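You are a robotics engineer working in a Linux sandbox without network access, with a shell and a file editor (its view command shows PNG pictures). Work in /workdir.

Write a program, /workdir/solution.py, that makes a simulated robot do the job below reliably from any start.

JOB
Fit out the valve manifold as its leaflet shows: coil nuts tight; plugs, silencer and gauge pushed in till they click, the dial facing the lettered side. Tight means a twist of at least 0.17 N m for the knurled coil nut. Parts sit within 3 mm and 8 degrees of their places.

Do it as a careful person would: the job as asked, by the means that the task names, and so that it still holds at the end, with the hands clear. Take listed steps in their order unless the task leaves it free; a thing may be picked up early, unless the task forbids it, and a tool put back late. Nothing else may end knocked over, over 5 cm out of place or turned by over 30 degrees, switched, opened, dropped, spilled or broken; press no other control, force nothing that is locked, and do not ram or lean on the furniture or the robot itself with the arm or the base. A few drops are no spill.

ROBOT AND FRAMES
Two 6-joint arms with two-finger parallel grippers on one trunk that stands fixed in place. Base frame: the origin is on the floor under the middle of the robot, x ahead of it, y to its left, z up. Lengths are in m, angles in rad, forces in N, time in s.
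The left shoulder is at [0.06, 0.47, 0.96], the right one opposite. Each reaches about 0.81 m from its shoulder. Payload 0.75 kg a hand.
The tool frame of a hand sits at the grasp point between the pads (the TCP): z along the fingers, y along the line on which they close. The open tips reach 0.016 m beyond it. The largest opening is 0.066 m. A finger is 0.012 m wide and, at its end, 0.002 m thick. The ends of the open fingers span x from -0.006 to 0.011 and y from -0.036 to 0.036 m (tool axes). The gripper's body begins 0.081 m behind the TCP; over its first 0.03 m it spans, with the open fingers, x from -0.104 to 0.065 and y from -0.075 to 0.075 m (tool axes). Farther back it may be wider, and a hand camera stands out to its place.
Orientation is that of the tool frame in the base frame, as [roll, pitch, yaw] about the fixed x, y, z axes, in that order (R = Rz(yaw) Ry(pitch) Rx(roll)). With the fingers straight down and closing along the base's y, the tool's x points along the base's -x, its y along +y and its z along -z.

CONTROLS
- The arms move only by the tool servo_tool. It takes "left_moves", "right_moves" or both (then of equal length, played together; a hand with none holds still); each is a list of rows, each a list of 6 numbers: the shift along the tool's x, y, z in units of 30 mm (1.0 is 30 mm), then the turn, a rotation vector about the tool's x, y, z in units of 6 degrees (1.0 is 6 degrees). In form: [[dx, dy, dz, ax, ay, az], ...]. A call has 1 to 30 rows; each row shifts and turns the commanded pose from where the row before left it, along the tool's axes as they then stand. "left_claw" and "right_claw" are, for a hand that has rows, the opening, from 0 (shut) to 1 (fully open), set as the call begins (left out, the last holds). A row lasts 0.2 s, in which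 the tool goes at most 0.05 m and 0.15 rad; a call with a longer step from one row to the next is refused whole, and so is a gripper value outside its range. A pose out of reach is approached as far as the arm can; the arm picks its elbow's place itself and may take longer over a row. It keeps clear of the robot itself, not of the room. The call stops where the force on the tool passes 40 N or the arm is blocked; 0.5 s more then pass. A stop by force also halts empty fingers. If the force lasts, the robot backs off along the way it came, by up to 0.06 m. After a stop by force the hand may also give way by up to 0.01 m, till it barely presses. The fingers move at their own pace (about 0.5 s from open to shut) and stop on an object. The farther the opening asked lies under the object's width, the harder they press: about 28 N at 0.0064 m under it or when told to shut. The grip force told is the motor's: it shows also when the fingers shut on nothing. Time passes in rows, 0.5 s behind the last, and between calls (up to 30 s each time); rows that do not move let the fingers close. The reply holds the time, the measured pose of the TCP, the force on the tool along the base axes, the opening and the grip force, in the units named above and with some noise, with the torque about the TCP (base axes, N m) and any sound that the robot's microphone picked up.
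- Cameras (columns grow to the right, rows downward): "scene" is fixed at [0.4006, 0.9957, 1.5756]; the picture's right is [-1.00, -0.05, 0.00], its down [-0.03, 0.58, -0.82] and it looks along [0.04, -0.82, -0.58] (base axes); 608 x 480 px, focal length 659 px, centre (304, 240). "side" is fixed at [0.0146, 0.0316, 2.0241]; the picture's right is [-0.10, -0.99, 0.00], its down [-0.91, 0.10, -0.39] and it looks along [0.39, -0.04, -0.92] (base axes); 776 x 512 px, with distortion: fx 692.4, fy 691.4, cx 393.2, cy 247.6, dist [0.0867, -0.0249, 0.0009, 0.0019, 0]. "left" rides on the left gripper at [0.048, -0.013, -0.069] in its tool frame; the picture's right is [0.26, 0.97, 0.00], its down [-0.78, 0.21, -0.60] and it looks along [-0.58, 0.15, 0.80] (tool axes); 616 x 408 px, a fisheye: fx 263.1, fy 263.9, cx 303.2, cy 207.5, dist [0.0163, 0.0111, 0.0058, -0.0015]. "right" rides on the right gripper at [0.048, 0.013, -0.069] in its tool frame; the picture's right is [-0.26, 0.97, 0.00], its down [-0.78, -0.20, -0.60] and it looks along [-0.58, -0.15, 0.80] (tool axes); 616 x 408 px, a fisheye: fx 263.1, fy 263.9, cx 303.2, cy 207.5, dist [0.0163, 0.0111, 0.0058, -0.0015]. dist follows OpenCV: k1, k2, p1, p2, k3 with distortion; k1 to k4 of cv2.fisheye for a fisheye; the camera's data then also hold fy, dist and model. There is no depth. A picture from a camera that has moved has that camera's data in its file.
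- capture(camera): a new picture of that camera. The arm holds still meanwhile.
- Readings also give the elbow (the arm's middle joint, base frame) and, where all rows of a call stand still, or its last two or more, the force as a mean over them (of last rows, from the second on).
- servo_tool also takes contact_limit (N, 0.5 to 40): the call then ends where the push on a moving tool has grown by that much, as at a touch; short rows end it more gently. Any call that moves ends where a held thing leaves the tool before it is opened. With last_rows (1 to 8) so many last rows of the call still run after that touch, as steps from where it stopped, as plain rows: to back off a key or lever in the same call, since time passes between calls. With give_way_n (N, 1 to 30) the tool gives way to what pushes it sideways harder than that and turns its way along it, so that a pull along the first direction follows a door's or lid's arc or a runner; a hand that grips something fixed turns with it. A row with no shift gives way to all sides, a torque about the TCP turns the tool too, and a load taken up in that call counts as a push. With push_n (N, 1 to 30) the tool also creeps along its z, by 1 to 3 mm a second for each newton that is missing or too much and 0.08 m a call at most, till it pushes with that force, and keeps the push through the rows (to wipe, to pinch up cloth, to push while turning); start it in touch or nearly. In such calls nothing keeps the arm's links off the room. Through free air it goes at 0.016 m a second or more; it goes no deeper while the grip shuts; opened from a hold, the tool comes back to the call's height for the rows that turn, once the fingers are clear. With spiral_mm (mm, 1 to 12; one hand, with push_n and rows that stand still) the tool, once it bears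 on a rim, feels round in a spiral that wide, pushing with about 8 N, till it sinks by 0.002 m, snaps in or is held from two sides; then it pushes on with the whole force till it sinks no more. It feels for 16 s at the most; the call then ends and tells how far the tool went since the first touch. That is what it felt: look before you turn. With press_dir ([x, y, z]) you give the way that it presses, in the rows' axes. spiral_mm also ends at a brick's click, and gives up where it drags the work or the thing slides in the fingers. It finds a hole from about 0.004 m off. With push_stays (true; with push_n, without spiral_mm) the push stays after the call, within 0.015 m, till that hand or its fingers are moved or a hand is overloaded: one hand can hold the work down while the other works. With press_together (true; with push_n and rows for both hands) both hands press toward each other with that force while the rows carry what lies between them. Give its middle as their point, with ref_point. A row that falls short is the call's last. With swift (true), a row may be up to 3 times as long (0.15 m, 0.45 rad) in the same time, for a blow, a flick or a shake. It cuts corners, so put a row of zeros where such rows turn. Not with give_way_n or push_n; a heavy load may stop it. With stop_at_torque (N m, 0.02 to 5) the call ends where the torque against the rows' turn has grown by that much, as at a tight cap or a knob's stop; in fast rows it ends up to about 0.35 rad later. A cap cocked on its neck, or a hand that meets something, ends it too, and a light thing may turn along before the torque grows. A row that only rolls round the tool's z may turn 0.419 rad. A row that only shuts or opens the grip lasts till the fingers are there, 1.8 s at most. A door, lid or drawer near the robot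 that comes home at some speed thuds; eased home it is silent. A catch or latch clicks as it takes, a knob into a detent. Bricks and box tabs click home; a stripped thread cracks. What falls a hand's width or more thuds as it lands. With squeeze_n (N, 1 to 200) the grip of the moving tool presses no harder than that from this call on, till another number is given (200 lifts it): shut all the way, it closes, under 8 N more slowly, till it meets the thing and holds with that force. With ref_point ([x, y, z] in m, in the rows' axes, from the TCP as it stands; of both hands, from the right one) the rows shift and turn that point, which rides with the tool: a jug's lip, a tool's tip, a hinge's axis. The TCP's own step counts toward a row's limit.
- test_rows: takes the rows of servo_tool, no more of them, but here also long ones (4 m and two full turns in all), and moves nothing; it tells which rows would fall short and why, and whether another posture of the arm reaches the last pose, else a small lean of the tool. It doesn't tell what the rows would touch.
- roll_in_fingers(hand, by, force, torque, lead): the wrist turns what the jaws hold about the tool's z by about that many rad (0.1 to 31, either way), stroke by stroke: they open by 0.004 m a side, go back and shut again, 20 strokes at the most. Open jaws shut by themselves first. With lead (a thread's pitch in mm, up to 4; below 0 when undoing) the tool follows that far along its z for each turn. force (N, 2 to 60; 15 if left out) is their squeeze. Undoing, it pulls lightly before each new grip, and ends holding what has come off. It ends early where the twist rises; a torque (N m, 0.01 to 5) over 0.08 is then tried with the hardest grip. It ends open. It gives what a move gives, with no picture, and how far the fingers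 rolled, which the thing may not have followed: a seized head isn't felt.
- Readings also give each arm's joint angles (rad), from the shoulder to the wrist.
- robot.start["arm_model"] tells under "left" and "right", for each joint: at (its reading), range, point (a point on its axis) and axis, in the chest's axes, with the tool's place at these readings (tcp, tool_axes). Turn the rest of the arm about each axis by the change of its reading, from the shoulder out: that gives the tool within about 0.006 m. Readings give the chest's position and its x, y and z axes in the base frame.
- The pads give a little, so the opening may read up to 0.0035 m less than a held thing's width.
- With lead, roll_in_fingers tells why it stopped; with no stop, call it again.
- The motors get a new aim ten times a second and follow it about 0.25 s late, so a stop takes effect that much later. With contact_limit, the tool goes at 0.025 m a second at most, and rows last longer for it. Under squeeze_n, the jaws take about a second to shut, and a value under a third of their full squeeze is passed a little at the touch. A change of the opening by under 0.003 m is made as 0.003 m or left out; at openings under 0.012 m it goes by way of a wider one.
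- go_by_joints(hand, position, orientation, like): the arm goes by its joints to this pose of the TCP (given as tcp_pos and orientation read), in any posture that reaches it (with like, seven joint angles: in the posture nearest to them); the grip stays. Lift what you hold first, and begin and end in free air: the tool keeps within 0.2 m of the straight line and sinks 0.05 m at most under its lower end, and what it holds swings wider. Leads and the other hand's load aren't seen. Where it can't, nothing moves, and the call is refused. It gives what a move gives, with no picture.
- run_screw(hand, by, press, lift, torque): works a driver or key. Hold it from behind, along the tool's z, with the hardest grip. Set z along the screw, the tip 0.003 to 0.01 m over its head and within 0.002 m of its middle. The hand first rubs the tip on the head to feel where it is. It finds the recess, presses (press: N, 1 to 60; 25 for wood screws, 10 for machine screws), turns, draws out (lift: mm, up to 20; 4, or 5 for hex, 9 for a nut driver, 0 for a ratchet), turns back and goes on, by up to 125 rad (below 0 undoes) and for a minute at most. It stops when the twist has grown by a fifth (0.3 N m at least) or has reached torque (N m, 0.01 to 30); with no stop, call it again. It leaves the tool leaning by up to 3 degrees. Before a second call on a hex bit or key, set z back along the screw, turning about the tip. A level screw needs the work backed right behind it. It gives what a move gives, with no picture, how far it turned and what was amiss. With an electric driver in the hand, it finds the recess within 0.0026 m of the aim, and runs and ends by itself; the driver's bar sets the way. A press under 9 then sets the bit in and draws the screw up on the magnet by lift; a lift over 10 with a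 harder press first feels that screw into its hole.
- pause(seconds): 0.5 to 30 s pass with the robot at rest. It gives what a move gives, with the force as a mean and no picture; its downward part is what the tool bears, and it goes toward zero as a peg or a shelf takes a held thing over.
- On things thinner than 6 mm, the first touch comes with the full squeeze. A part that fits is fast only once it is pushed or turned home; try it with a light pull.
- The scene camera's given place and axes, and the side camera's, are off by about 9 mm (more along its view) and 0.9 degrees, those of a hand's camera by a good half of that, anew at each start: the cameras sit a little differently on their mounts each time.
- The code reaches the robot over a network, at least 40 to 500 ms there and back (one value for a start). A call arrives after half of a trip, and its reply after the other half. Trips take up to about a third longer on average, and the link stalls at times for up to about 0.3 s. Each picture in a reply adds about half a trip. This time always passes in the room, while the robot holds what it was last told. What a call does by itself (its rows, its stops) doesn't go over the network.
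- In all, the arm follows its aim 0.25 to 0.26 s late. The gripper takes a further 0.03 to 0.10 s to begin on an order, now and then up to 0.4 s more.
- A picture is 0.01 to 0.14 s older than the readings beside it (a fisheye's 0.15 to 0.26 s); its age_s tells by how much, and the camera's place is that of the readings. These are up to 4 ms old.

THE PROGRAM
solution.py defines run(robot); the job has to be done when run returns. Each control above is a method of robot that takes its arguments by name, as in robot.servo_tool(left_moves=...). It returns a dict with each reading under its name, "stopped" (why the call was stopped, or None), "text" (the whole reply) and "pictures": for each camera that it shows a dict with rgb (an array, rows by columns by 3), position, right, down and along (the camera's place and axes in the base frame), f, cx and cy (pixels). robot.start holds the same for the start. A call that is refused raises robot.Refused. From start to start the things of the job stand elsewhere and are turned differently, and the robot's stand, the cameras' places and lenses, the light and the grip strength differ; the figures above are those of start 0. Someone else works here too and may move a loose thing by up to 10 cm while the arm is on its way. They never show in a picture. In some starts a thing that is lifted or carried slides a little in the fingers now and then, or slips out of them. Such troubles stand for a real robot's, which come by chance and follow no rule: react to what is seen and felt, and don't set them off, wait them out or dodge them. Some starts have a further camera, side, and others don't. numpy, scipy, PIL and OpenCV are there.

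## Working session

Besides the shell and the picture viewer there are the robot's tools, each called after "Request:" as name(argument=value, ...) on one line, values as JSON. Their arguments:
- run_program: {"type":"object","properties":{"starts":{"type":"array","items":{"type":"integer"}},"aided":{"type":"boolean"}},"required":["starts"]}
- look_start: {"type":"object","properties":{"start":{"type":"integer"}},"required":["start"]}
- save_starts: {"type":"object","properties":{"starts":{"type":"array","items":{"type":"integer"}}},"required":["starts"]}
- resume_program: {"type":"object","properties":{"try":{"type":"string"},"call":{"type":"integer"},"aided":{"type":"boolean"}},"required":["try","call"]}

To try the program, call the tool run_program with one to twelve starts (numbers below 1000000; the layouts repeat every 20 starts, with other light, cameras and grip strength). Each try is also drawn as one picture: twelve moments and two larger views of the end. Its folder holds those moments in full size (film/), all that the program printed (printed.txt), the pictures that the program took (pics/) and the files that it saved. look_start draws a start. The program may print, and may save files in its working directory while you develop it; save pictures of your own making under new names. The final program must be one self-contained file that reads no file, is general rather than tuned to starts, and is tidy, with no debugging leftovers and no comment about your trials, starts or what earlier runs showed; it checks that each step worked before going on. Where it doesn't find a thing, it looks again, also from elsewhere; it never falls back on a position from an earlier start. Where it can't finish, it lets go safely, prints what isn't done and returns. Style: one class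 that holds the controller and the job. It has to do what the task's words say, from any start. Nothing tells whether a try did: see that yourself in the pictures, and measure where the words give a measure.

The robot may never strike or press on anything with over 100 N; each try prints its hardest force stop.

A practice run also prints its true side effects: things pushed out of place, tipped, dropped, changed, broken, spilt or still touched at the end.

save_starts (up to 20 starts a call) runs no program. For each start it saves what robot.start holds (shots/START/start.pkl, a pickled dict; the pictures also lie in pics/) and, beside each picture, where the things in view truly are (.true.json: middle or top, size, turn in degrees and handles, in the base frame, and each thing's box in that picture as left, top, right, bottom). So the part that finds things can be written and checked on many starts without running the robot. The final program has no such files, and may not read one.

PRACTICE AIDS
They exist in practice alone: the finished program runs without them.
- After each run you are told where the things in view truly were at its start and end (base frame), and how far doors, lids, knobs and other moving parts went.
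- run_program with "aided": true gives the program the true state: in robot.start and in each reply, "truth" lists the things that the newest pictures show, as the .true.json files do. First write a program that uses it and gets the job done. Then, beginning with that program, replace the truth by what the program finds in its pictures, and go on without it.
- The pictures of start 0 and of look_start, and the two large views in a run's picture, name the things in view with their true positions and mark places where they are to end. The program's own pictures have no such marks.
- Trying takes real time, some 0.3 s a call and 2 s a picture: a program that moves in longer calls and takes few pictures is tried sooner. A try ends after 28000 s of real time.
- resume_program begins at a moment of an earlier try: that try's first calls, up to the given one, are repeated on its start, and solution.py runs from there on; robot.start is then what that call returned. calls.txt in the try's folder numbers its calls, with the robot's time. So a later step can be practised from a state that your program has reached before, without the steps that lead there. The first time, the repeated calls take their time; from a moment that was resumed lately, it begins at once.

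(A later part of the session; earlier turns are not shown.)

```bash
cd /workdir/dev; ls -la; wc -l *.py; cat mk.sh res.sh sum.sh sh.sh; cat dbg.py rec.py drop.py b.py xt.py
```

```text
total 608
drwxr-xr-x 3 agent agent   4096 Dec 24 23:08 .
drwxr-xr-x 7 agent agent   4096 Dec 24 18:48 ..
-rw-r--r-- 1 agent agent   1300 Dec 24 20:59 a10.py
-rw-r--r-- 1 agent agent    695 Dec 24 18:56 a2.py
-rw-r--r-- 1 agent agent    276 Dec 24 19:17 a3.py
-rw-r--r-- 1 agent agent   1234 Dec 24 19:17 a4.py
-rw-r--r-- 1 agent agent   1016 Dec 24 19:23 a5.py
-rw-r--r-- 1 agent agent    568 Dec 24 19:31 a6.py
-rw-r--r-- 1 agent agent    571 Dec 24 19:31 a7.py
-rw-r--r-- 1 agent agent    881 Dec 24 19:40 a8.py
-rw-r--r-- 1 agent agent   2244 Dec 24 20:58 a9.py
-rw-r--r-- 1 agent agent  56775 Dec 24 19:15 armerr.pkl
-rw-r--r-- 1 agent agent   1567 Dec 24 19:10 armerr.py
-rw-r--r-- 1 agent agent   1176 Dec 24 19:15 armerr2.py
-rw-r--r-- 1 agent agent     91 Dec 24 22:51 b.py
-rw-r--r-- 1 agent agent    882 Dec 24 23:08 b2.py
-rw-r--r-- 1 agent agent   2696 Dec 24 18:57 ba0.py
-rw-r--r-- 1 agent agent  35116 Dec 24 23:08 core.py
-rw-r--r-- 1 agent agent  12936 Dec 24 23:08 ctl.py
-rw-r--r-- 1 agent agent   3048 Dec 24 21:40 dbg.py
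-rw-r--r-- 1 agent agent   8989 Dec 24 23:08 det.py
-rw-r--r-- 1 agent agent   3535 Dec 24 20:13 devtools.py
-rw-r--r-- 1 agent agent    724 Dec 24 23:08 drop.py
-rw-r--r-- 1 agent agent   1554 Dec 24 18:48 e1.py
-rw-r--r-- 1 agent agent   1309 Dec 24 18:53 e2.py
-rw-r--r-- 1 agent agent   1663 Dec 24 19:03 e3.py
-rw-r--r-- 1 agent agent    922 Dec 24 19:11 e4.py
-rw-r--r-- 1 agent agent    332 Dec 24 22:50 ed.py
-rw-r--r-- 1 agent agent   3765 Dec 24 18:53 explib.py
-rw-r--r-- 1 agent agent   1814 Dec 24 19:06 fing0.py
-rw-r--r-- 1 agent agent   3981 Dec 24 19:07 fing1.py
-rw-r--r-- 1 agent agent   1725 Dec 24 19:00 fitm.py
-rw-r--r-- 1 agent agent   3592 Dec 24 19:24 fitp.py
-rw-r--r-- 1 agent agent   2267 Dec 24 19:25 fitp_left.pkl
-rw-r--r-- 1 agent agent   3335 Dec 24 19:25 fitp_right.pkl
-rw-r--r-- 1 agent agent  11963 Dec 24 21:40 geo.py
-rw-r--r-- 1 agent agent   7226 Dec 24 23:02 job1.py
-rw-r--r-- 1 agent agent  29564 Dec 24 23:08 job2.py
-rw-r--r-- 1 agent agent   3361 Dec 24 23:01 kin.py
-rw-r--r-- 1 agent agent   2224 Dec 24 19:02 m0.pkl
-rw-r--r-- 1 agent agent    139 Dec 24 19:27 mk.sh
-rw-r--r-- 1 agent agent    779 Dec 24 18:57 mont.py
drwxr-xr-x 2 agent agent   4096 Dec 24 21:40 old
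-rw-r--r-- 1 agent agent    539 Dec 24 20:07 rec.py
-rw-r--r-- 1 agent agent    488 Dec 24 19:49 res.sh
-rw-r--r-- 1 agent agent    136 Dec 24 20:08 sh.sh
-rw-r--r-- 1 agent agent    252 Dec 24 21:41 sum.sh
-rw-r--r-- 1 agent agent   1083 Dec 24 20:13 t1.py
-rw-r--r-- 1 agent agent   1911 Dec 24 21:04 t2.py
-rw-r--r-- 1 agent agent   2127 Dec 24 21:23 t3.py
-rw-r--r-- 1 agent agent   1039 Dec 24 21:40 t4.py
-rw-r--r-- 1 agent agent    724 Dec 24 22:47 t5.py
-rw-r--r-- 1 agent agent   1154 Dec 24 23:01 t6.py
-rw-r--r-- 1 agent agent   1376 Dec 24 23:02 t7.py
-rw-r--r-- 1 agent agent    628 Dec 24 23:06 t8.py
-rw-r--r-- 1 agent agent 201619 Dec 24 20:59 tau.pkl
-rw-r--r-- 1 agent agent  10803 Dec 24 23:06 vis.py
-rw-r--r-- 1 agent agent   2566 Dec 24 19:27 x1.py
-rw-r--r-- 1 agent agent   1917 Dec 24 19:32 x2.py
-rw-r--r-- 1 agent agent   1597 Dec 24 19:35 x3.py
-rw-r--r-- 1 agent agent   2867 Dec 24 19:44 x4.py
-rw-r--r-- 1 agent agent   1005 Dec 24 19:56 x5.py
-rw-r--r-- 1 agent agent   1245 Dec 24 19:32 xh.py
-rw-r--r-- 1 agent agent     51 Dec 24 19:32 xt.py
-rw-r--r-- 1 agent agent   1022 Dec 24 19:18 zoom.py
    22 a10.py
    16 a2.py
     7 a3.py
    22 a4.py
    19 a5.py
     9 a6.py
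     9 a7.py
    16 a8.py
    44 a9.py
    24 armerr.py
    22 armerr2.py
     3 b.py
    17 b2.py
    36 ba0.py
   714 core.py
   242 ctl.py
    48 dbg.py
   161 det.py
    61 devtools.py
    13 drop.py
    29 e1.py
    22 e2.py
    24 e3.py
    18 e4.py
     7 ed.py
    77 explib.py
    25 fing0.py
    62 fing1.py
    25 fitm.py
    48 fitp.py
   276 geo.py
   136 job1.py
   520 job2.py
    71 kin.py
    14 mont.py
    18 rec.py
    18 t1.py
    24 t2.py
    27 t3.py
    20 t4.py
    12 t5.py
    18 t6.py
    25 t7.py
    13 t8.py
   206 vis.py
    60 x1.py
    32 x2.py
    30 x3.py
    53 x4.py
    23 x5.py
    27 xh.py
     4 xt.py
    15 zoom.py
  3484 total
cd /workdir/dev; cat geo.py vis.py det.py kin.py > core.py
if [ -n "$1" ]; then cat core.py ctl.py dbg.py "$@" rec.py > ../solution.py; fi
# usage: res.sh RUN CHECKPOINT BODYFILE files...   (BODYFILE: body of run(), with `self`)
cd /workdir/dev
run=$1; ck=$2; body=$3; shift 3
{ echo; echo; echo "def run(robot):"; echo "    self = ManifoldFitter.restore(robot, '$(base64 -w0 ../runs/$run/ck_$ck.pkl)')"; echo "    left, right = self.arms"; sed 's/^/    /' $body; } > /tmp/tail.py
sh mk.sh "$@" /tmp/tail.py
python3 -c "import ast;ast.parse(open('/workdir/solution.py').read())"
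grep "CHECKPOINT $ck " ../runs/$run/printed.txt
# short summary of a run
grep -h "^plan\|SEATED\|CHECKPOINT\|^coil.*:\|^plug.*:\|^silencer.*:\|^gauge.*:\|Error\|Trouble\|not done\|pick miss\|heard" /workdir/runs/$1*/printed.txt | sed 's/^ \(#[0-9]*\[[0-9]*\]\).*heard/ \1 heard/' | cut -c1-${2:-100}
# show a run's printout
grep -v "^absorb\|^mount\|^ *$\|^----" /workdir/runs/$1*/printed.txt | sed -n "${2:-1,\$}p" | cut -c1-${3:-140}

    # DEBUG
    def note(self, *a):
        print(*[np.round(x, 2) if isinstance(x, (np.ndarray, float)) else x for x in a])

    def note_call(self, control, arguments, reply):
        extra = {k: v for k, v in arguments.items() if not k.endswith('_moves') and k not in ('hand', 'press_dir')}
        extra = ' '.join('%s=%.2f' % (k.split('_')[-1] if 'claw' in k else k, v) for k, v in extra.items())
        for arm in self.arms:
            if arm.name + '_moves' in arguments or arguments.get('hand') == arm.name:
                self.note(' #%d[%.0f]' % (len(self.robot.log) - 1, reply['time']), arm.name[0], control[:5], len(arguments.get(arm.name + '_moves', [])), extra or '', 'p', np.round(self.pose(arm)[:3, 3] * 1000, 1),
                      'F', np.round(arm.force).astype(int), 'w %.1f' % (arm.opening * 1000), 'g %.0f' % reply[arm.name + '_gripper_force'], 'Tz %.2f' % reply[arm.name + '_wrist_torque'][2], (reply['stopped'] or '')[:90],
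                      *['%s: %s' % (k, reply[k]) for k in reply if not k.startswith(('left', 'right', 'chest', 'stopped', 'text', 'time', 'pictures'))])

    def note_fit(self, name, view, shape, pose, covers, fit):
        self.nfit = getattr(self, 'nfit', 0) + 1
        W = view.pose @ pose
        self.note('fit%03d' % self.nfit, name, 'sup', fit.support, getattr(fit, 'like', ''), fit.count, W[:3, 3] * 1000, turn_of(W[:3, :3]) / DEG)
        s = outline(view, shape, pose, covers)
        im = cv2.resize(np.clip(view.rgb[..., ::-1] * 1.3, 0, 255).astype(np.uint8), None, fx=2, fy=2, interpolation=cv2.INTER_CUBIC)
        for p in s.pixels:
            cv2.circle(im, (int((2 * p[0] + .5) * 16), int((2 * p[1] + .5) * 16)), 14, (0, 255, 0), -1, cv2.LINE_AA, 4)
        cv2.imwrite('fit%03d.jpg' % self.nfit, cv2.rotate(im, cv2.ROTATE_180) if view.model == 'fisheye' else im)

    def checkpoint(self, name):
        import pickle
        d = {k: v for k, v in self.__dict__.items() if k not in ('robot', 'body')}
        class P(pickle.Pickler):
            def persistent_id(s, o):
                return o.name if isinstance(o, Record) and hasattr(o, 'shape') and hasattr(o, 'name') else None
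        P(open('ck_%s.pkl' % name, 'wb')).dump(d)
        print('CHECKPOINT', name, 'call', len(self.robot.log) - 1, 'clock', round(time.time() % 10000))

    @classmethod
    def restore(cls, robot, blob):
        import pickle, base64, io
        class U(pickle.Unpickler):
            def persistent_load(s, n):
                return {k.name: k for k in (COIL, NUT, PLUG, SILENCER, GAUGE)}[n]
        self = cls.__new__(cls)
        self.__dict__.update(U(io.BytesIO(base64.b64decode(blob))).load())
        self.robot, self.body = robot, manifold_shape()
        return self

    def note_view(self, arm, view):
        import pickle
        pickle.dump(dict(i=len(self.robot.log) - 1, arm=arm.name, pose=view.pose, mount=arm.mount, opening=arm.opening, state=self.state.copy(),
                         held=arm.held and (arm.held.kind.name, arm.held.pose)), open('views.pkl', 'ab'))


import pickle, traceback, time
np.set_printoptions(suppress=True, linewidth=200)
class Rec:
    def __init__(s, r):
        s.r = r; s.start = r.start; s.Refused = r.Refused; s.log = [('start', {}, r.start)]
    def __getattr__(s, n):
        def f(**kw):
            o = getattr(s.r, n)(**kw); s.log.append((n, kw, o)); return o
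        return f
_run = run
def run(robot):
    r = Rec(robot)
    try: _run(r)
    except Exception: print(traceback.format_exc()[-600:])
    pickle.dump(r.log, open('log.pkl', 'wb'))
    print('-' * 2100)
import types
_rise = self.rise; _dropped = Counter(); _rng = np.random.default_rng(SEED)
def rise(arm, height=45 * MM):
    _rise(arm, height)
    if arm.held is not None and not arm.held.engaged and _dropped[arm.held.kind.name] < DROPS.get(arm.held.kind.name, 0):
        _dropped[arm.held.kind.name] += 1
        p = self.pose(arm); a = _rng.uniform(-1, 1, 3)
        self.go(arm, frame(p[:3, 3] + [-0.02 + 0.02 * a[0], 0.02 * a[1], 0.005], turn(turn([0, 0, bearing(arm, p[:3, 3])]) @ [0, -LEAN * abs(a[2]), 0]) @ p[:3, :3]))
        print('DROP', arm.held.kind.name)
        held, arm.held = arm.held, None
        self.grip(arm, arm.opening + 10 * MM); arm.held = held
        self.grip(arm, 0, rows=4)
self.rise = rise
self.seats = self.seats[6:]
for s in self.seats: s.clicked = False
self.work(self.fit_all)


def run(robot):
    ManifoldFitter(robot).work()
```

```bash
cd /workdir/dev; cat geo.py vis.py
```

```text
"""Fit out a valve manifold: coils, coil nuts, blanking plugs, silencer and gauge."""
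from collections import Counter
from itertools import permutations
from types import SimpleNamespace as Record

import cv2
import numpy as np
from scipy.ndimage import map_coordinates
from scipy.spatial.transform import Rotation

MM = 0.001
DEG = np.pi / 180
UP = np.array([0.0, 0.0, 1.0])
YAWS = np.arange(24) * 15 * DEG


# ---------------------------------------------------------------- rigid motions

def turn(vector):
    return cv2.Rodrigues(np.asarray(vector, float))[0]


def turn_of(matrix):
    return Rotation.from_matrix(matrix).as_rotvec()


def frame(position=(0, 0, 0), axes=None):
    pose = np.eye(4)
    pose[:3, 3] = position
    if axes is not None:
        pose[:3, :3] = axes
    return pose


def inverse(pose):
    return frame(-pose[:3, :3].T @ pose[:3, 3], pose[:3, :3].T)


def apply(pose, points):
    return np.asarray(points, float) @ pose[:3, :3].T + pose[:3, 3]


def nudge(step):
    """The pose that a small shift and turn (six numbers) stand for."""
    return frame(step[:3], turn(step[3:]))


def step_of(pose):
    return np.r_[pose[:3, 3], turn_of(pose[:3, :3])]


def unit(vectors):
    return vectors / np.maximum(np.linalg.norm(vectors, axis=-1, keepdims=True), 1e-12)


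def wrap(angle, period=2 * np.pi):
    return (angle + period / 2) % period - period / 2


def heading(pose):
    return np.arctan2(pose[1, 0], pose[0, 0])


def raised(pose, height):
    return frame(height * UP) @ pose


def upright(position, yaw):
    return frame(position, turn([0, 0, yaw]))


def untwisted(pose, like):
    """The pose, turned about its own z axis so as to come nearest to another."""
    return pose @ upright((0, 0, 0), heading(inverse(pose) @ like))


# ---------------------------------------------------------------- pictures

def make_view(picture):
    """A picture with its lens, its reported place and its colour channels."""
    rgb = np.asarray(picture["rgb"], np.float32)
    red, green, blue = cv2.split(cv2.GaussianBlur(rgb, (0, 0), 0.7))
    grey = (red + green + blue) / 3
    channels = np.stack([grey, -grey, blue - red, red - green, (red + green) / 2 - blue, grey])
    axes = np.array([picture["right"], picture["down"], picture["along"]], float).T
    view = Record(
        rgb=rgb, grey=grey, channels=channels, size=np.array(grey.shape[::-1]),
        focal=np.array([picture["f"], picture.get("fy", picture["f"])]),
        centre=np.array([picture["cx"], picture["cy"]]), model=picture.get("model"),
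        dist=np.asarray(picture.get("dist", np.zeros(5)), float),
        pose=frame(picture["position"], Rotation.from_matrix(axes).as_matrix()))
    view.masks = {}
    view.contrast = 0.05 * cv2.GaussianBlur(grey, (0, 0), 2.5) + 2.0
    return view


def project(view, points):
    """Pixels of points that are given in the camera's frame."""
    x, y, z = np.moveaxis(np.asarray(points, float), -1, 0)
    k = view.dist
    if view.model == "fisheye":
        radius = np.maximum(np.hypot(x, y), 1e-12)
        angle = np.arctan2(radius, z)
        a2 = angle ** 2
        scale = angle * (1 + a2 * (k[0] + a2 * (k[1] + a2 * (k[2] + a2 * k[3])))) / radius
        u, v = x * scale, y * scale
    else:
        x, y = x / np.maximum(z, 1e-3), y / np.maximum(z, 1e-3)
        r2 = np.minimum(x * x + y * y, 1.5)
        scale = 1 + r2 * (k[0] + r2 * (k[1] + r2 * k[4]))
        u = x * scale + 2 * k[2] * x * y + k[3] * (r2 + 2 * x * x)
        v = y * scale + k[2] * (r2 + 2 * y * y) + 2 * k[3] * x * y
    return np.stack([u, v], -1) * view.focal + view.centre


def rays(view, pixels):
    """Unit rays, in the camera's frame, through pixels."""
    aim = (np.asarray(pixels, float) - view.centre) / view.focal
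    flat = aim.copy()
    for _ in range(8):
        if view.model == "fisheye":
            angle = np.maximum(np.linalg.norm(flat, axis=-1, keepdims=True), 1e-9)
            ray = np.concatenate([flat * np.sin(angle) / angle, np.cos(angle)], -1)
        else:
            ray = np.concatenate([flat, np.ones_like(flat[..., :1])], -1)
        flat += aim - (project(view, ray) - view.centre) / view.focal
    return unit(ray)


def in_picture(view, pixels, margin=4):
    inside = np.all((pixels > margin) & (pixels < view.size - 1 - margin), axis=-1)
    if view.model == "fisheye":
        inside &= np.linalg.norm(pixels - view.centre, axis=-1) < 1.1 * view.focal[0] - margin
    return inside


# ---------------------------------------------------------------- shapes

LIGHT, DARK, BLUE, RED, BRASS, ANY, UNSEEN = range(7)


def solid(foot, head, tint, round_sides=False, creases=ANY, spacing=2.0):
    """A convex solid between two outlines (mm), with points along its edges."""
    foot, head = np.asarray(foot, float) * MM, np.asarray(head, float) * MM
    middle = (foot.mean(0) + head.mean(0)) / 2
    following = np.roll(np.arange(len(foot)), -1)
    normals = unit(np.vstack([np.cross(foot[following] - foot + head[following] - head, head - foot),
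                              [np.cross(cap[1] - cap[0], cap[2] - cap[1]) for cap in (foot, head)]]))
    anchors = np.vstack([foot, foot[:1], head[:1]])
    normals *= np.sign(np.sum(normals * (anchors - middle), 1))[:, None]
    rows = []
    for i, j in enumerate(following):
        for a, b, other, smooth in ((foot[i], foot[j], -2, False), (head[i], head[j], -1, False),
                                    (foot[j], head[j], j, round_sides)):
            count = int(np.linalg.norm(b - a) / (spacing * MM) + 0.47)
            if other < 0 and round_sides:
                count = max(count, 1)
            for share in (np.arange(count) + 0.5) / max(count, 1):
                rows.append(np.r_[a + share * (b - a), unit(b - a), normals[i], normals[other],
                                  tint, UNSEEN if smooth else creases])
    planes = np.c_[normals, np.sum(normals * anchors, 1)]
    return Record(edges=np.array(rows).reshape(-1, 14), planes=planes, middle=middle, tint=tint,
                  radius=np.linalg.norm(np.vstack([foot, head]) - middle, axis=1).max())


def box(x, y, z, tint, **options):
    corners = [(x[0], y[0]), (x[1], y[0]), (x[1], y[1]), (x[0], y[1])]
    return solid([c + (z[0],) for c in corners], [c + (z[1],) for c in corners], tint, **options)


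def drum(x, y, z, radius, tint, sides=32, lying=False, **options):
    """A cylinder or cone along z; lying, it runs along x, and x is then its height."""
    angles = (np.arange(sides) + 0.5) * 2 * np.pi / sides
    rims = [np.c_[x + r * np.cos(angles), y + r * np.sin(angles), np.full(sides, level)]
            for r, level in zip(np.broadcast_to(radius, 2), z)]
    return solid(*[rim[:, ::-1] if lying else rim for rim in rims], tint, round_sides=sides > 8, **options)


def disc(x, y, z, radius, tint, **options):
    return drum(x, y, (z, z + 0.02), radius, tint, creases=UNSEEN, **options)


def moved(shape, pose):
    """The solids of a shape, carried into another frame."""
    axes, result = pose[:3, :3], []
    for part in shape:
        edges = part.edges.copy()
        edges[:, :12] = (edges[:, :12].reshape(-1, 3) @ axes.T).reshape(-1, 12)
        edges[:, :3] += pose[:3, 3]
        normals = part.planes[:, :3] @ axes.T
        result.append(Record(edges=edges, planes=np.c_[normals, part.planes[:, 3] + normals @ pose[:3, 3]],
                             middle=apply(pose, part.middle), radius=part.radius, tint=part.tint))
    return result


def entry(part, eye, sights, margin=0.0):
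    """At what multiple of each sight from the eye it enters a solid, grown by a margin; infinite if it misses."""
    rate = sights @ part.planes[:, :3].T
    share = (part.planes[:, 3] + margin - part.planes[:, :3] @ eye) / np.where(rate == 0, 1e-12, rate)
    enter = np.where(rate < 0, share, 0).max(1, initial=0)
    return np.where(enter < np.where(rate >= 0, share, np.inf).min(1, initial=np.inf), enter, np.inf)


def hidden(shape, eye, points, margin=-0.05 * MM):
    """Which points the solids, grown by a margin, hide from the eye."""
    result = np.zeros(len(points), bool)
    sights = points - eye
    directions = unit(sights)
    for part in shape:
        offset = part.middle - eye
        near = np.flatnonzero(~result & (offset @ offset - (directions @ offset) ** 2
                                         < (part.radius + 2 * abs(margin)) ** 2))
        result[near] = entry(part, eye, sights[near], margin) < 1
    return result


def clearance(shape, others, most=10 * MM):
    """About how far two groups of solids stay apart, up to the most that matters."""
    gap = most
    for one in shape:
        for other in others:
            if np.linalg.norm(one.middle - other.middle) - one.radius - other.radius < gap:
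                gap = min(gap, *[(a.edges[::2, :3] @ b.planes[:, :3].T - b.planes[:, 3]).max(1).min()
                                 for a, b in ((one, other), (other, one))])
    return gap


def outline(view, shape, pose, covers=()):
    """The edge points of a shape (pose in the camera's frame) that the camera should see."""
    eye = inverse(pose)[:3, 3]
    edges = np.vstack([part.edges for part in shape])
    first = np.sum(edges[:, 6:9] * (eye - edges[:, :3]), 1) > 0
    second = np.sum(edges[:, 9:12] * (eye - edges[:, :3]), 1) > 0
    tints = np.where(first & second, edges[:, 13], edges[:, 12]).astype(int)
    keep = np.flatnonzero((first | second) & (tints != UNSEEN))
    keep = keep[in_picture(view, project(view, apply(pose, edges[keep, :3])))]
    keep = keep[~hidden(shape, eye, edges[keep, :3])]
    keep = keep[~hidden(covers, np.zeros(3), apply(pose, edges[keep, :3]), 1.0 * MM)]
    edges, tints = edges[keep], tints[keep]
    points = edges[:, :3]
    pixels = project(view, apply(pose, points))
    along = unit(project(view, apply(pose, points + 0.1 * MM * edges[:, 3:6])) - pixels)
    outward = project(view, apply(pose, points + 0.1 * MM * (edges[:, 6:9] + edges[:, 9:12]))) - pixels
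    normals = along[:, ::-1] * [1, -1]
    normals *= np.where(np.sum(normals * outward, 1) < 0, -1, 1)[:, None]
    distinct = np.ones(len(points), bool)
    for tint in (RED, BRASS):
        own = np.flatnonzero(tints == tint)
        if len(own):
            beyond = eye + 2 * rays(view, pixels[own] + 1.5 * normals[own]) @ pose[:3, :3]
            distinct[own] = ~hidden([part for part in shape if part.tint == tint], eye, beyond)
    return Record(points=points[distinct], pixels=pixels[distinct], normals=normals[distinct], tints=tints[distinct])


def edge_strength(view, seen, offsets):
    """How well the picture shows each expected edge, at offsets along its normal."""
    spots = seen.pixels[:, None] + seen.normals[:, None] * np.r_[offsets - 0.75, offsets + 0.75][:, None]
    layers = np.broadcast_to(seen.tints[:, None], spots.shape[:2])
    values = map_coordinates(view.channels, [layers, spots[..., 1], spots[..., 0]], order=1, mode="nearest")
    drop = values[:, :len(offsets)] - values[:, len(offsets):]
    drop = np.where(layers[:, :1] == ANY, np.abs(drop), drop)
    return drop / map_coordinates(view.contrast, seen.pixels.T[::-1], order=1, mode="nearest")[:, None]


def match_edges(view, seen, reach):
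    """For each expected edge point: how far off the picture's edge lies, and how clear it is."""
    offsets = np.arange(-reach - 0.5, reach + 0.51, 0.5)
    strength = edge_strength(view, seen, offsets)
    inner = strength[:, 1:-1]
    peaks = (inner >= strength[:, :-2]) & (inner > strength[:, 2:]) & (inner > 0.7)
    merit = np.where(peaks, np.sqrt(np.abs(inner)) * np.exp(-0.5 * (offsets[1:-1] / reach) ** 2), 0)
    best = merit.argmax(1) + 1
    index = np.arange(len(best))
    before, top, after = (strength[index, best + k] for k in (-1, 0, 1))
    fine = 0.25 * (before - after) / np.minimum(before - 2 * top + after, -1e-6)
    return offsets[best] + np.clip(fine, -0.25, 0.25), np.where(merit.max(1) > 0, np.clip(top / 3, 0, 1), 0)


# ---------------------------------------------------------------- fitting shapes to pictures

def pixel_rates(view, seen, pose):
    """How far each edge point moves along its normal for each small move of the shape."""
    points = apply(pose, seen.points)
    rates = np.stack([np.sum((project(view, points + 1e-5 * axis) - seen.pixels) * seen.normals, 1)
                      for axis in pose[:3, :3].T], 1) / 1e-5
    return np.c_[rates, np.cross(seen.points, rates)]


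def refine(view, shape, pose, guess, covariance, covers=(), reaches=(4, 3, 2, 1.5)):
    """Pull a shape's pose onto the picture's edges; the guess holds it by its covariance."""
    prior = np.linalg.inv(covariance)
    evidence, support, count = np.zeros((6, 6)), 0.0, 0
    for reach in reaches:
        seen = outline(view, shape, pose, covers)
        count = len(seen.points)
        if count < 12:
            return Record(pose=guess, covariance=covariance, evidence=0 * evidence, support=0.0, count=count)
        offsets, clarity = match_edges(view, seen, reach)
        rates = pixel_rates(view, seen, pose)
        drift, step = step_of(inverse(guess) @ pose), np.zeros(6)
        for width in (reach, reach / 2, max(reach / 4, 0.5)):
            weights = clarity / (1 + ((offsets - rates @ step) / width) ** 2) ** 2
            evidence = rates.T @ (rates * weights[:, None])
            step = np.linalg.solve(evidence + prior, rates.T @ (weights * offsets) - prior @ drift)
        support = float(np.mean(np.minimum(2 * clarity, 1) * (np.abs(offsets - rates @ step) < 0.9)))
        pose = pose @ nudge(step)
    return Record(pose=pose, covariance=np.linalg.inv(evidence + prior), evidence=evidence,
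                  support=support, count=count)


def slopes(view):
    if not hasattr(view, "slopes"):
        smooth = [cv2.GaussianBlur(channel, (0, 0), 1.2) for channel in view.channels]
        view.slopes = np.stack([np.stack(np.gradient(s)[::-1], -1) / view.contrast[..., None] for s in smooth])
    return view.slopes


def slide(view, shape, pose, radius, covers=(), keep=1):
    """The best few poses that a shift across the picture, by up to radius pixels, gives."""
    seen = outline(view, shape, pose, covers)
    if len(seen.points) < 12:
        return []
    some = slice(None, None, len(seen.points) // 300 + 1)
    steps = np.arange(-(radius // 2), radius // 2 + 1) * 2
    shifts = np.stack(np.meshgrid(steps, steps), -1)
    spots = np.clip(np.rint(seen.pixels[some] + shifts[:, :, None]).astype(int), 0, view.size - 1)
    drop = -np.sum(slopes(view)[seen.tints[some], spots[..., 1], spots[..., 0]] * seen.normals[some], -1)
    scores = np.clip(np.where(seen.tints[some] == ANY, 0.5 * np.abs(drop), drop), -0.3, 1).mean(-1).astype(np.float32)
    peaks = np.argwhere(scores >= cv2.dilate(scores, np.ones((5, 5), np.uint8)))
    peaks = sorted(peaks, key=lambda peak: -scores[tuple(peak)])[:keep]
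    middle = apply(pose, seen.points.mean(0))
    aim = project(view, middle)
    return [(scores[tuple(peak)],
             frame(rays(view, aim + shifts[tuple(peak)]) * np.linalg.norm(middle) - middle) @ pose) for peak in peaks]


def locate(view, shape, guess, covariance, covers=(), radius=12, variants=None, tries=2):
    """Search round a guess (or variants of it) and refine the likeliest matches."""
    found = [match for pose in variants or [guess] for match in slide(view, shape, pose, radius, covers, tries)]
    found = [pose for _, pose in sorted(found, key=lambda match: -match[0])[:tries]] or [guess]
    fits = [refine(view, shape, pose, guess, covariance, covers) for pose in found]
    return max(fits, key=lambda fit: fit.support)


def spread(shift, angle):
    return np.diag(np.r_[np.broadcast_to(shift, 3) * MM, np.broadcast_to(angle, 3) * DEG] ** 2)


# ---------------------------------------------------------------- the kit, in mm

PORTS = {"P": (-30, 66, 3), "A": (-30, 18, 4), "B": (-30, -24, 4), "R": (-30, -66, 5)}
STEMS = [(22, 56), (22, 0), (22, -56)]
BLOCK_TOP, PORT_TOP, STEM_TOP = 40, 51.3, 85
HOLDER_RIM = np.array([25, 29, 0]) * MM  # how far the holder of the push-in parts reaches beyond them


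def manifold_shape():
    shape = [box((-54, 54), (-108, 108), (0, 7.8), DARK, creases=UNSEEN, spacing=3),
             box((-47.7, 47.5), (-87.8, 87.8), (7.8, BLOCK_TOP), ANY, spacing=3),
             box((-9, 9), (87.8, 100), (15, 32), UNSEEN, creases=UNSEEN)]
    for x, y, bore in PORTS.values():
        shape += [drum(x, y, (BLOCK_TOP, 49.5), bore + 4.3, ANY, sides=20, creases=UNSEEN),
                  drum(x, y, (49.5, PORT_TOP), bore + 5.2, BLUE, creases=UNSEEN),
                  disc(x, y, PORT_TOP, bore + 0.2, ANY, sides=16)]
    for x, y in STEMS:
        shape += [drum(x, y, (BLOCK_TOP, 73.8), 6.4, ANY, creases=UNSEEN),
                  drum(x, y, (73.8, 76), (6.4, 3), UNSEEN, sides=12, creases=UNSEEN),
                  drum(x, y, (76, STEM_TOP), 3, ANY, sides=12, creases=UNSEEN)]
        shape += [box((x - 13.7, x + 13.7), (y + side * 16, y + side * 20), (BLOCK_TOP, 44), DARK, creases=UNSEEN)
                  for side in (-1, 1)]
    return shape


def finger_shape(opening):
    """Both fingers in the tool's frame: the wedges that show sharp edges, and the bulk behind."""
    shape = []
    for side in (1, -1):
        def section(x, y, z):
            return [(a, side * (opening / MM / 2 + b), z)
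                    for a, b in ((x[0], y[0]), (x[1], y[0]), (x[1], y[1]), (x[0], y[1]))]
        root = section((-22.6, 19), (5.75, 26.7), -40)
        wedge = solid(section((-2.1, 7.8), (0.05, 1.7), 16.6), root, DARK, creases=UNSEEN)
        wedge.edges[wedge.edges[:, 2] < -34 * MM, 12] = UNSEEN
        shape += [wedge, solid(section((-22.6, 23), (5.75, 30), -40), section((-30, 32), (7, 40), -90),
                               UNSEEN, creases=UNSEEN)]
    return shape


def hand_shape(opening):
    """The fingers, the camera and the gripper's body, in the tool's frame."""
    return finger_shape(opening) + [box((28, 78), (-34, 34), (-100, -60), UNSEEN, spacing=5),
                                    box((-104, 65), (-75, 75), (-111, -81), UNSEEN, spacing=10)]


def coil_shape():
    return [box((-15.75, 15.75), (-14.75, 14.75), (0, 36.05), DARK, creases=UNSEEN),
            box((15.75, 29.3), (-11.45, 11.45), (6.2, 30.1), BRASS, creases=UNSEEN),
            box((-15.8, -15.75), (-10.2, 10.2), (12.5, 25), LIGHT, creases=UNSEEN),
            disc(0, 0, -0.02, 6.83, DARK, sides=20), disc(0, 0, 36.05, 6.83, DARK, sides=20)]


def turned_shape(tint, *tiers):
    """A round part, from tiers of (heights, radii)."""
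    return [drum(0, 0, heights, radii, tint, sides=56, creases=UNSEEN, spacing=1) for heights, radii in tiers]


def nut_shape():
    return (turned_shape(BRASS, ((0, 2.9), 8), ((2.9, 12.3), 12), ((12.3, 13.3), (12, 11.3)))
            + [disc(0, 0, -0.02, 7.9, ANY, sides=48), disc(0, 0, -0.04, 4.3, DARK, sides=20),
               disc(0, 0, 13.3, 4.3, DARK, sides=20)])


def plug_shape():
    return turned_shape(RED, ((0.15, 3.15), 7.8), ((3.15, 17.6), 6.4), ((17.6, 19.9), 7.86))


def silencer_shape():
    return turned_shape(BRASS, ((0, 5.8), 9.28), ((5.8, 28.65), 8.37), ((28.65, 35.6), (8.37, 5.97)))


def gauge_shape():
    return [box((-5.7, 5.7), (-5.7, 5.7), (0.1, 11), BRASS, creases=UNSEEN),
            drum(29.5, 0, (-11.1, 10.4), 19.87, DARK, sides=48, lying=True, creases=UNSEEN),
            drum(29.5, 0, (-11.15, -11.1), 18.2, LIGHT, sides=48, lying=True, creases=UNSEEN)]


def part_kind(name, count, shape, tint, grips, rests, tube=0, pushes=(), **sizes):
    """Grips: (turn, offset along x, width) for each way to take it; a round part has just one.
    Rests: the turns about x and y with which it can lie. Tube: the radius of its push-in end.
    Pushes: the forces (N) with which to push that home, one after the other.
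    Sizes: its height and half width, how high its foot waits above the mat, how far above its
    seat it first meets the manifold, and how high over its foot the fingers take it."""
    whole = shape + (turned_shape(RED if tint == RED else BRASS, ((-11, 0), tube)) if tube else [])
    return Record(name=name, count=count, shape=shape, whole=whole, tint=tint, tube=tube, pushes=pushes,
                  round=len(grips) == 1,
                  grips=[(yaw * DEG, offset * MM, width * MM) for yaw, offset, width in grips],
                  rests=[frame(axes=turn([x * DEG, y * DEG, 0])) for x, y in rests],
                  **{key: value * MM for key, value in sizes.items()})


COIL = part_kind("coil", 3, coil_shape(), DARK, [(0, 0, 29.5), (180, 0, 29.5), (90, 6.8, 45), (-90, 6.8, 45)],
                 [(0, 0), (90, 0), (-90, 0), (0, -90), (0, 90), (180, 0)],
                 height=36, radius=16, waits=0, meets=45, waist=21)
NUT = part_kind("coil nut", 3, nut_shape(), BRASS, [(0, 0, 24)], [(0, 0), (0, 90), (0, 180)],
                height=13.3, radius=12, waits=0, meets=9, waist=8)
PLUG = part_kind("plug", 2, plug_shape(), RED, [(0, 0, 14)], [(0, 90)], tube=3.9, pushes=(25, 28, 30),
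                 height=20, radius=7, waits=19.7, meets=11, waist=10.5)
SILENCER = part_kind("silencer", 1, silencer_shape(), BRASS, [(0, 0, 16.7)], [(0, 92)], tube=4.9, pushes=(22, 24, 30),
                     height=35.6, radius=8.5, waits=19.7, meets=11, waist=15)
GAUGE = part_kind("gauge", 1, gauge_shape(), DARK, [(0, 0, 39.7), (180, 0, 39.7), (90, 0, 21.5), (-90, 0, 21.5)],
                  [(0, 90), (0, -90), (65, 0), (-65, 0)], tube=2.9, pushes=(18, 14, 17),
                  height=49.4, radius=17, waits=19.7, meets=11, waist=28)


COIL.upended, NUT.upended = (frame((0, 0, z * MM), turn([np.pi, 0, 0])) for z in (36.05, 16.2))


def seat_for(kind, name, x, y, z):
    return Record(kind=kind, name=name, pose=frame(np.array([x, y, z]) * MM), approached=False, clicked=False)


def leaflet():
    """The seats on the manifold, in the order in which the leaflet fills them."""
    seats = [seat_for(kind, "%s %d" % (kind.name, 3 - i), *STEMS[i], z)
             for kind, z in ((COIL, BLOCK_TOP + 0.5), (NUT, 77.3)) for i in (2, 1, 0)]
    return seats + [seat_for(kind, "%s in port %s" % (kind.name, port), *PORTS[port][:2], PORT_TOP + 1)
                    for kind, port in ((PLUG, "A"), (PLUG, "B"), (SILENCER, "R"), (GAUGE, "P"))]


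def lowest(shape, pose):
    return min(apply(pose, part.edges[:, :3])[:, 2].min() for part in shape)


def tilt(pose):
    """How far a pose's z axis is from straight up."""
    return np.arccos(np.clip(pose[2, 2], -1, 1))


def resting(kind, rest, spot, yaw):
    """The pose of a part that lies that way with its middle over a spot on a surface."""
    pose = upright(spot, yaw) @ rest @ frame(-kind.height / 2 * UP)
    return raised(pose, spot[2] - lowest(kind.whole, pose))
```

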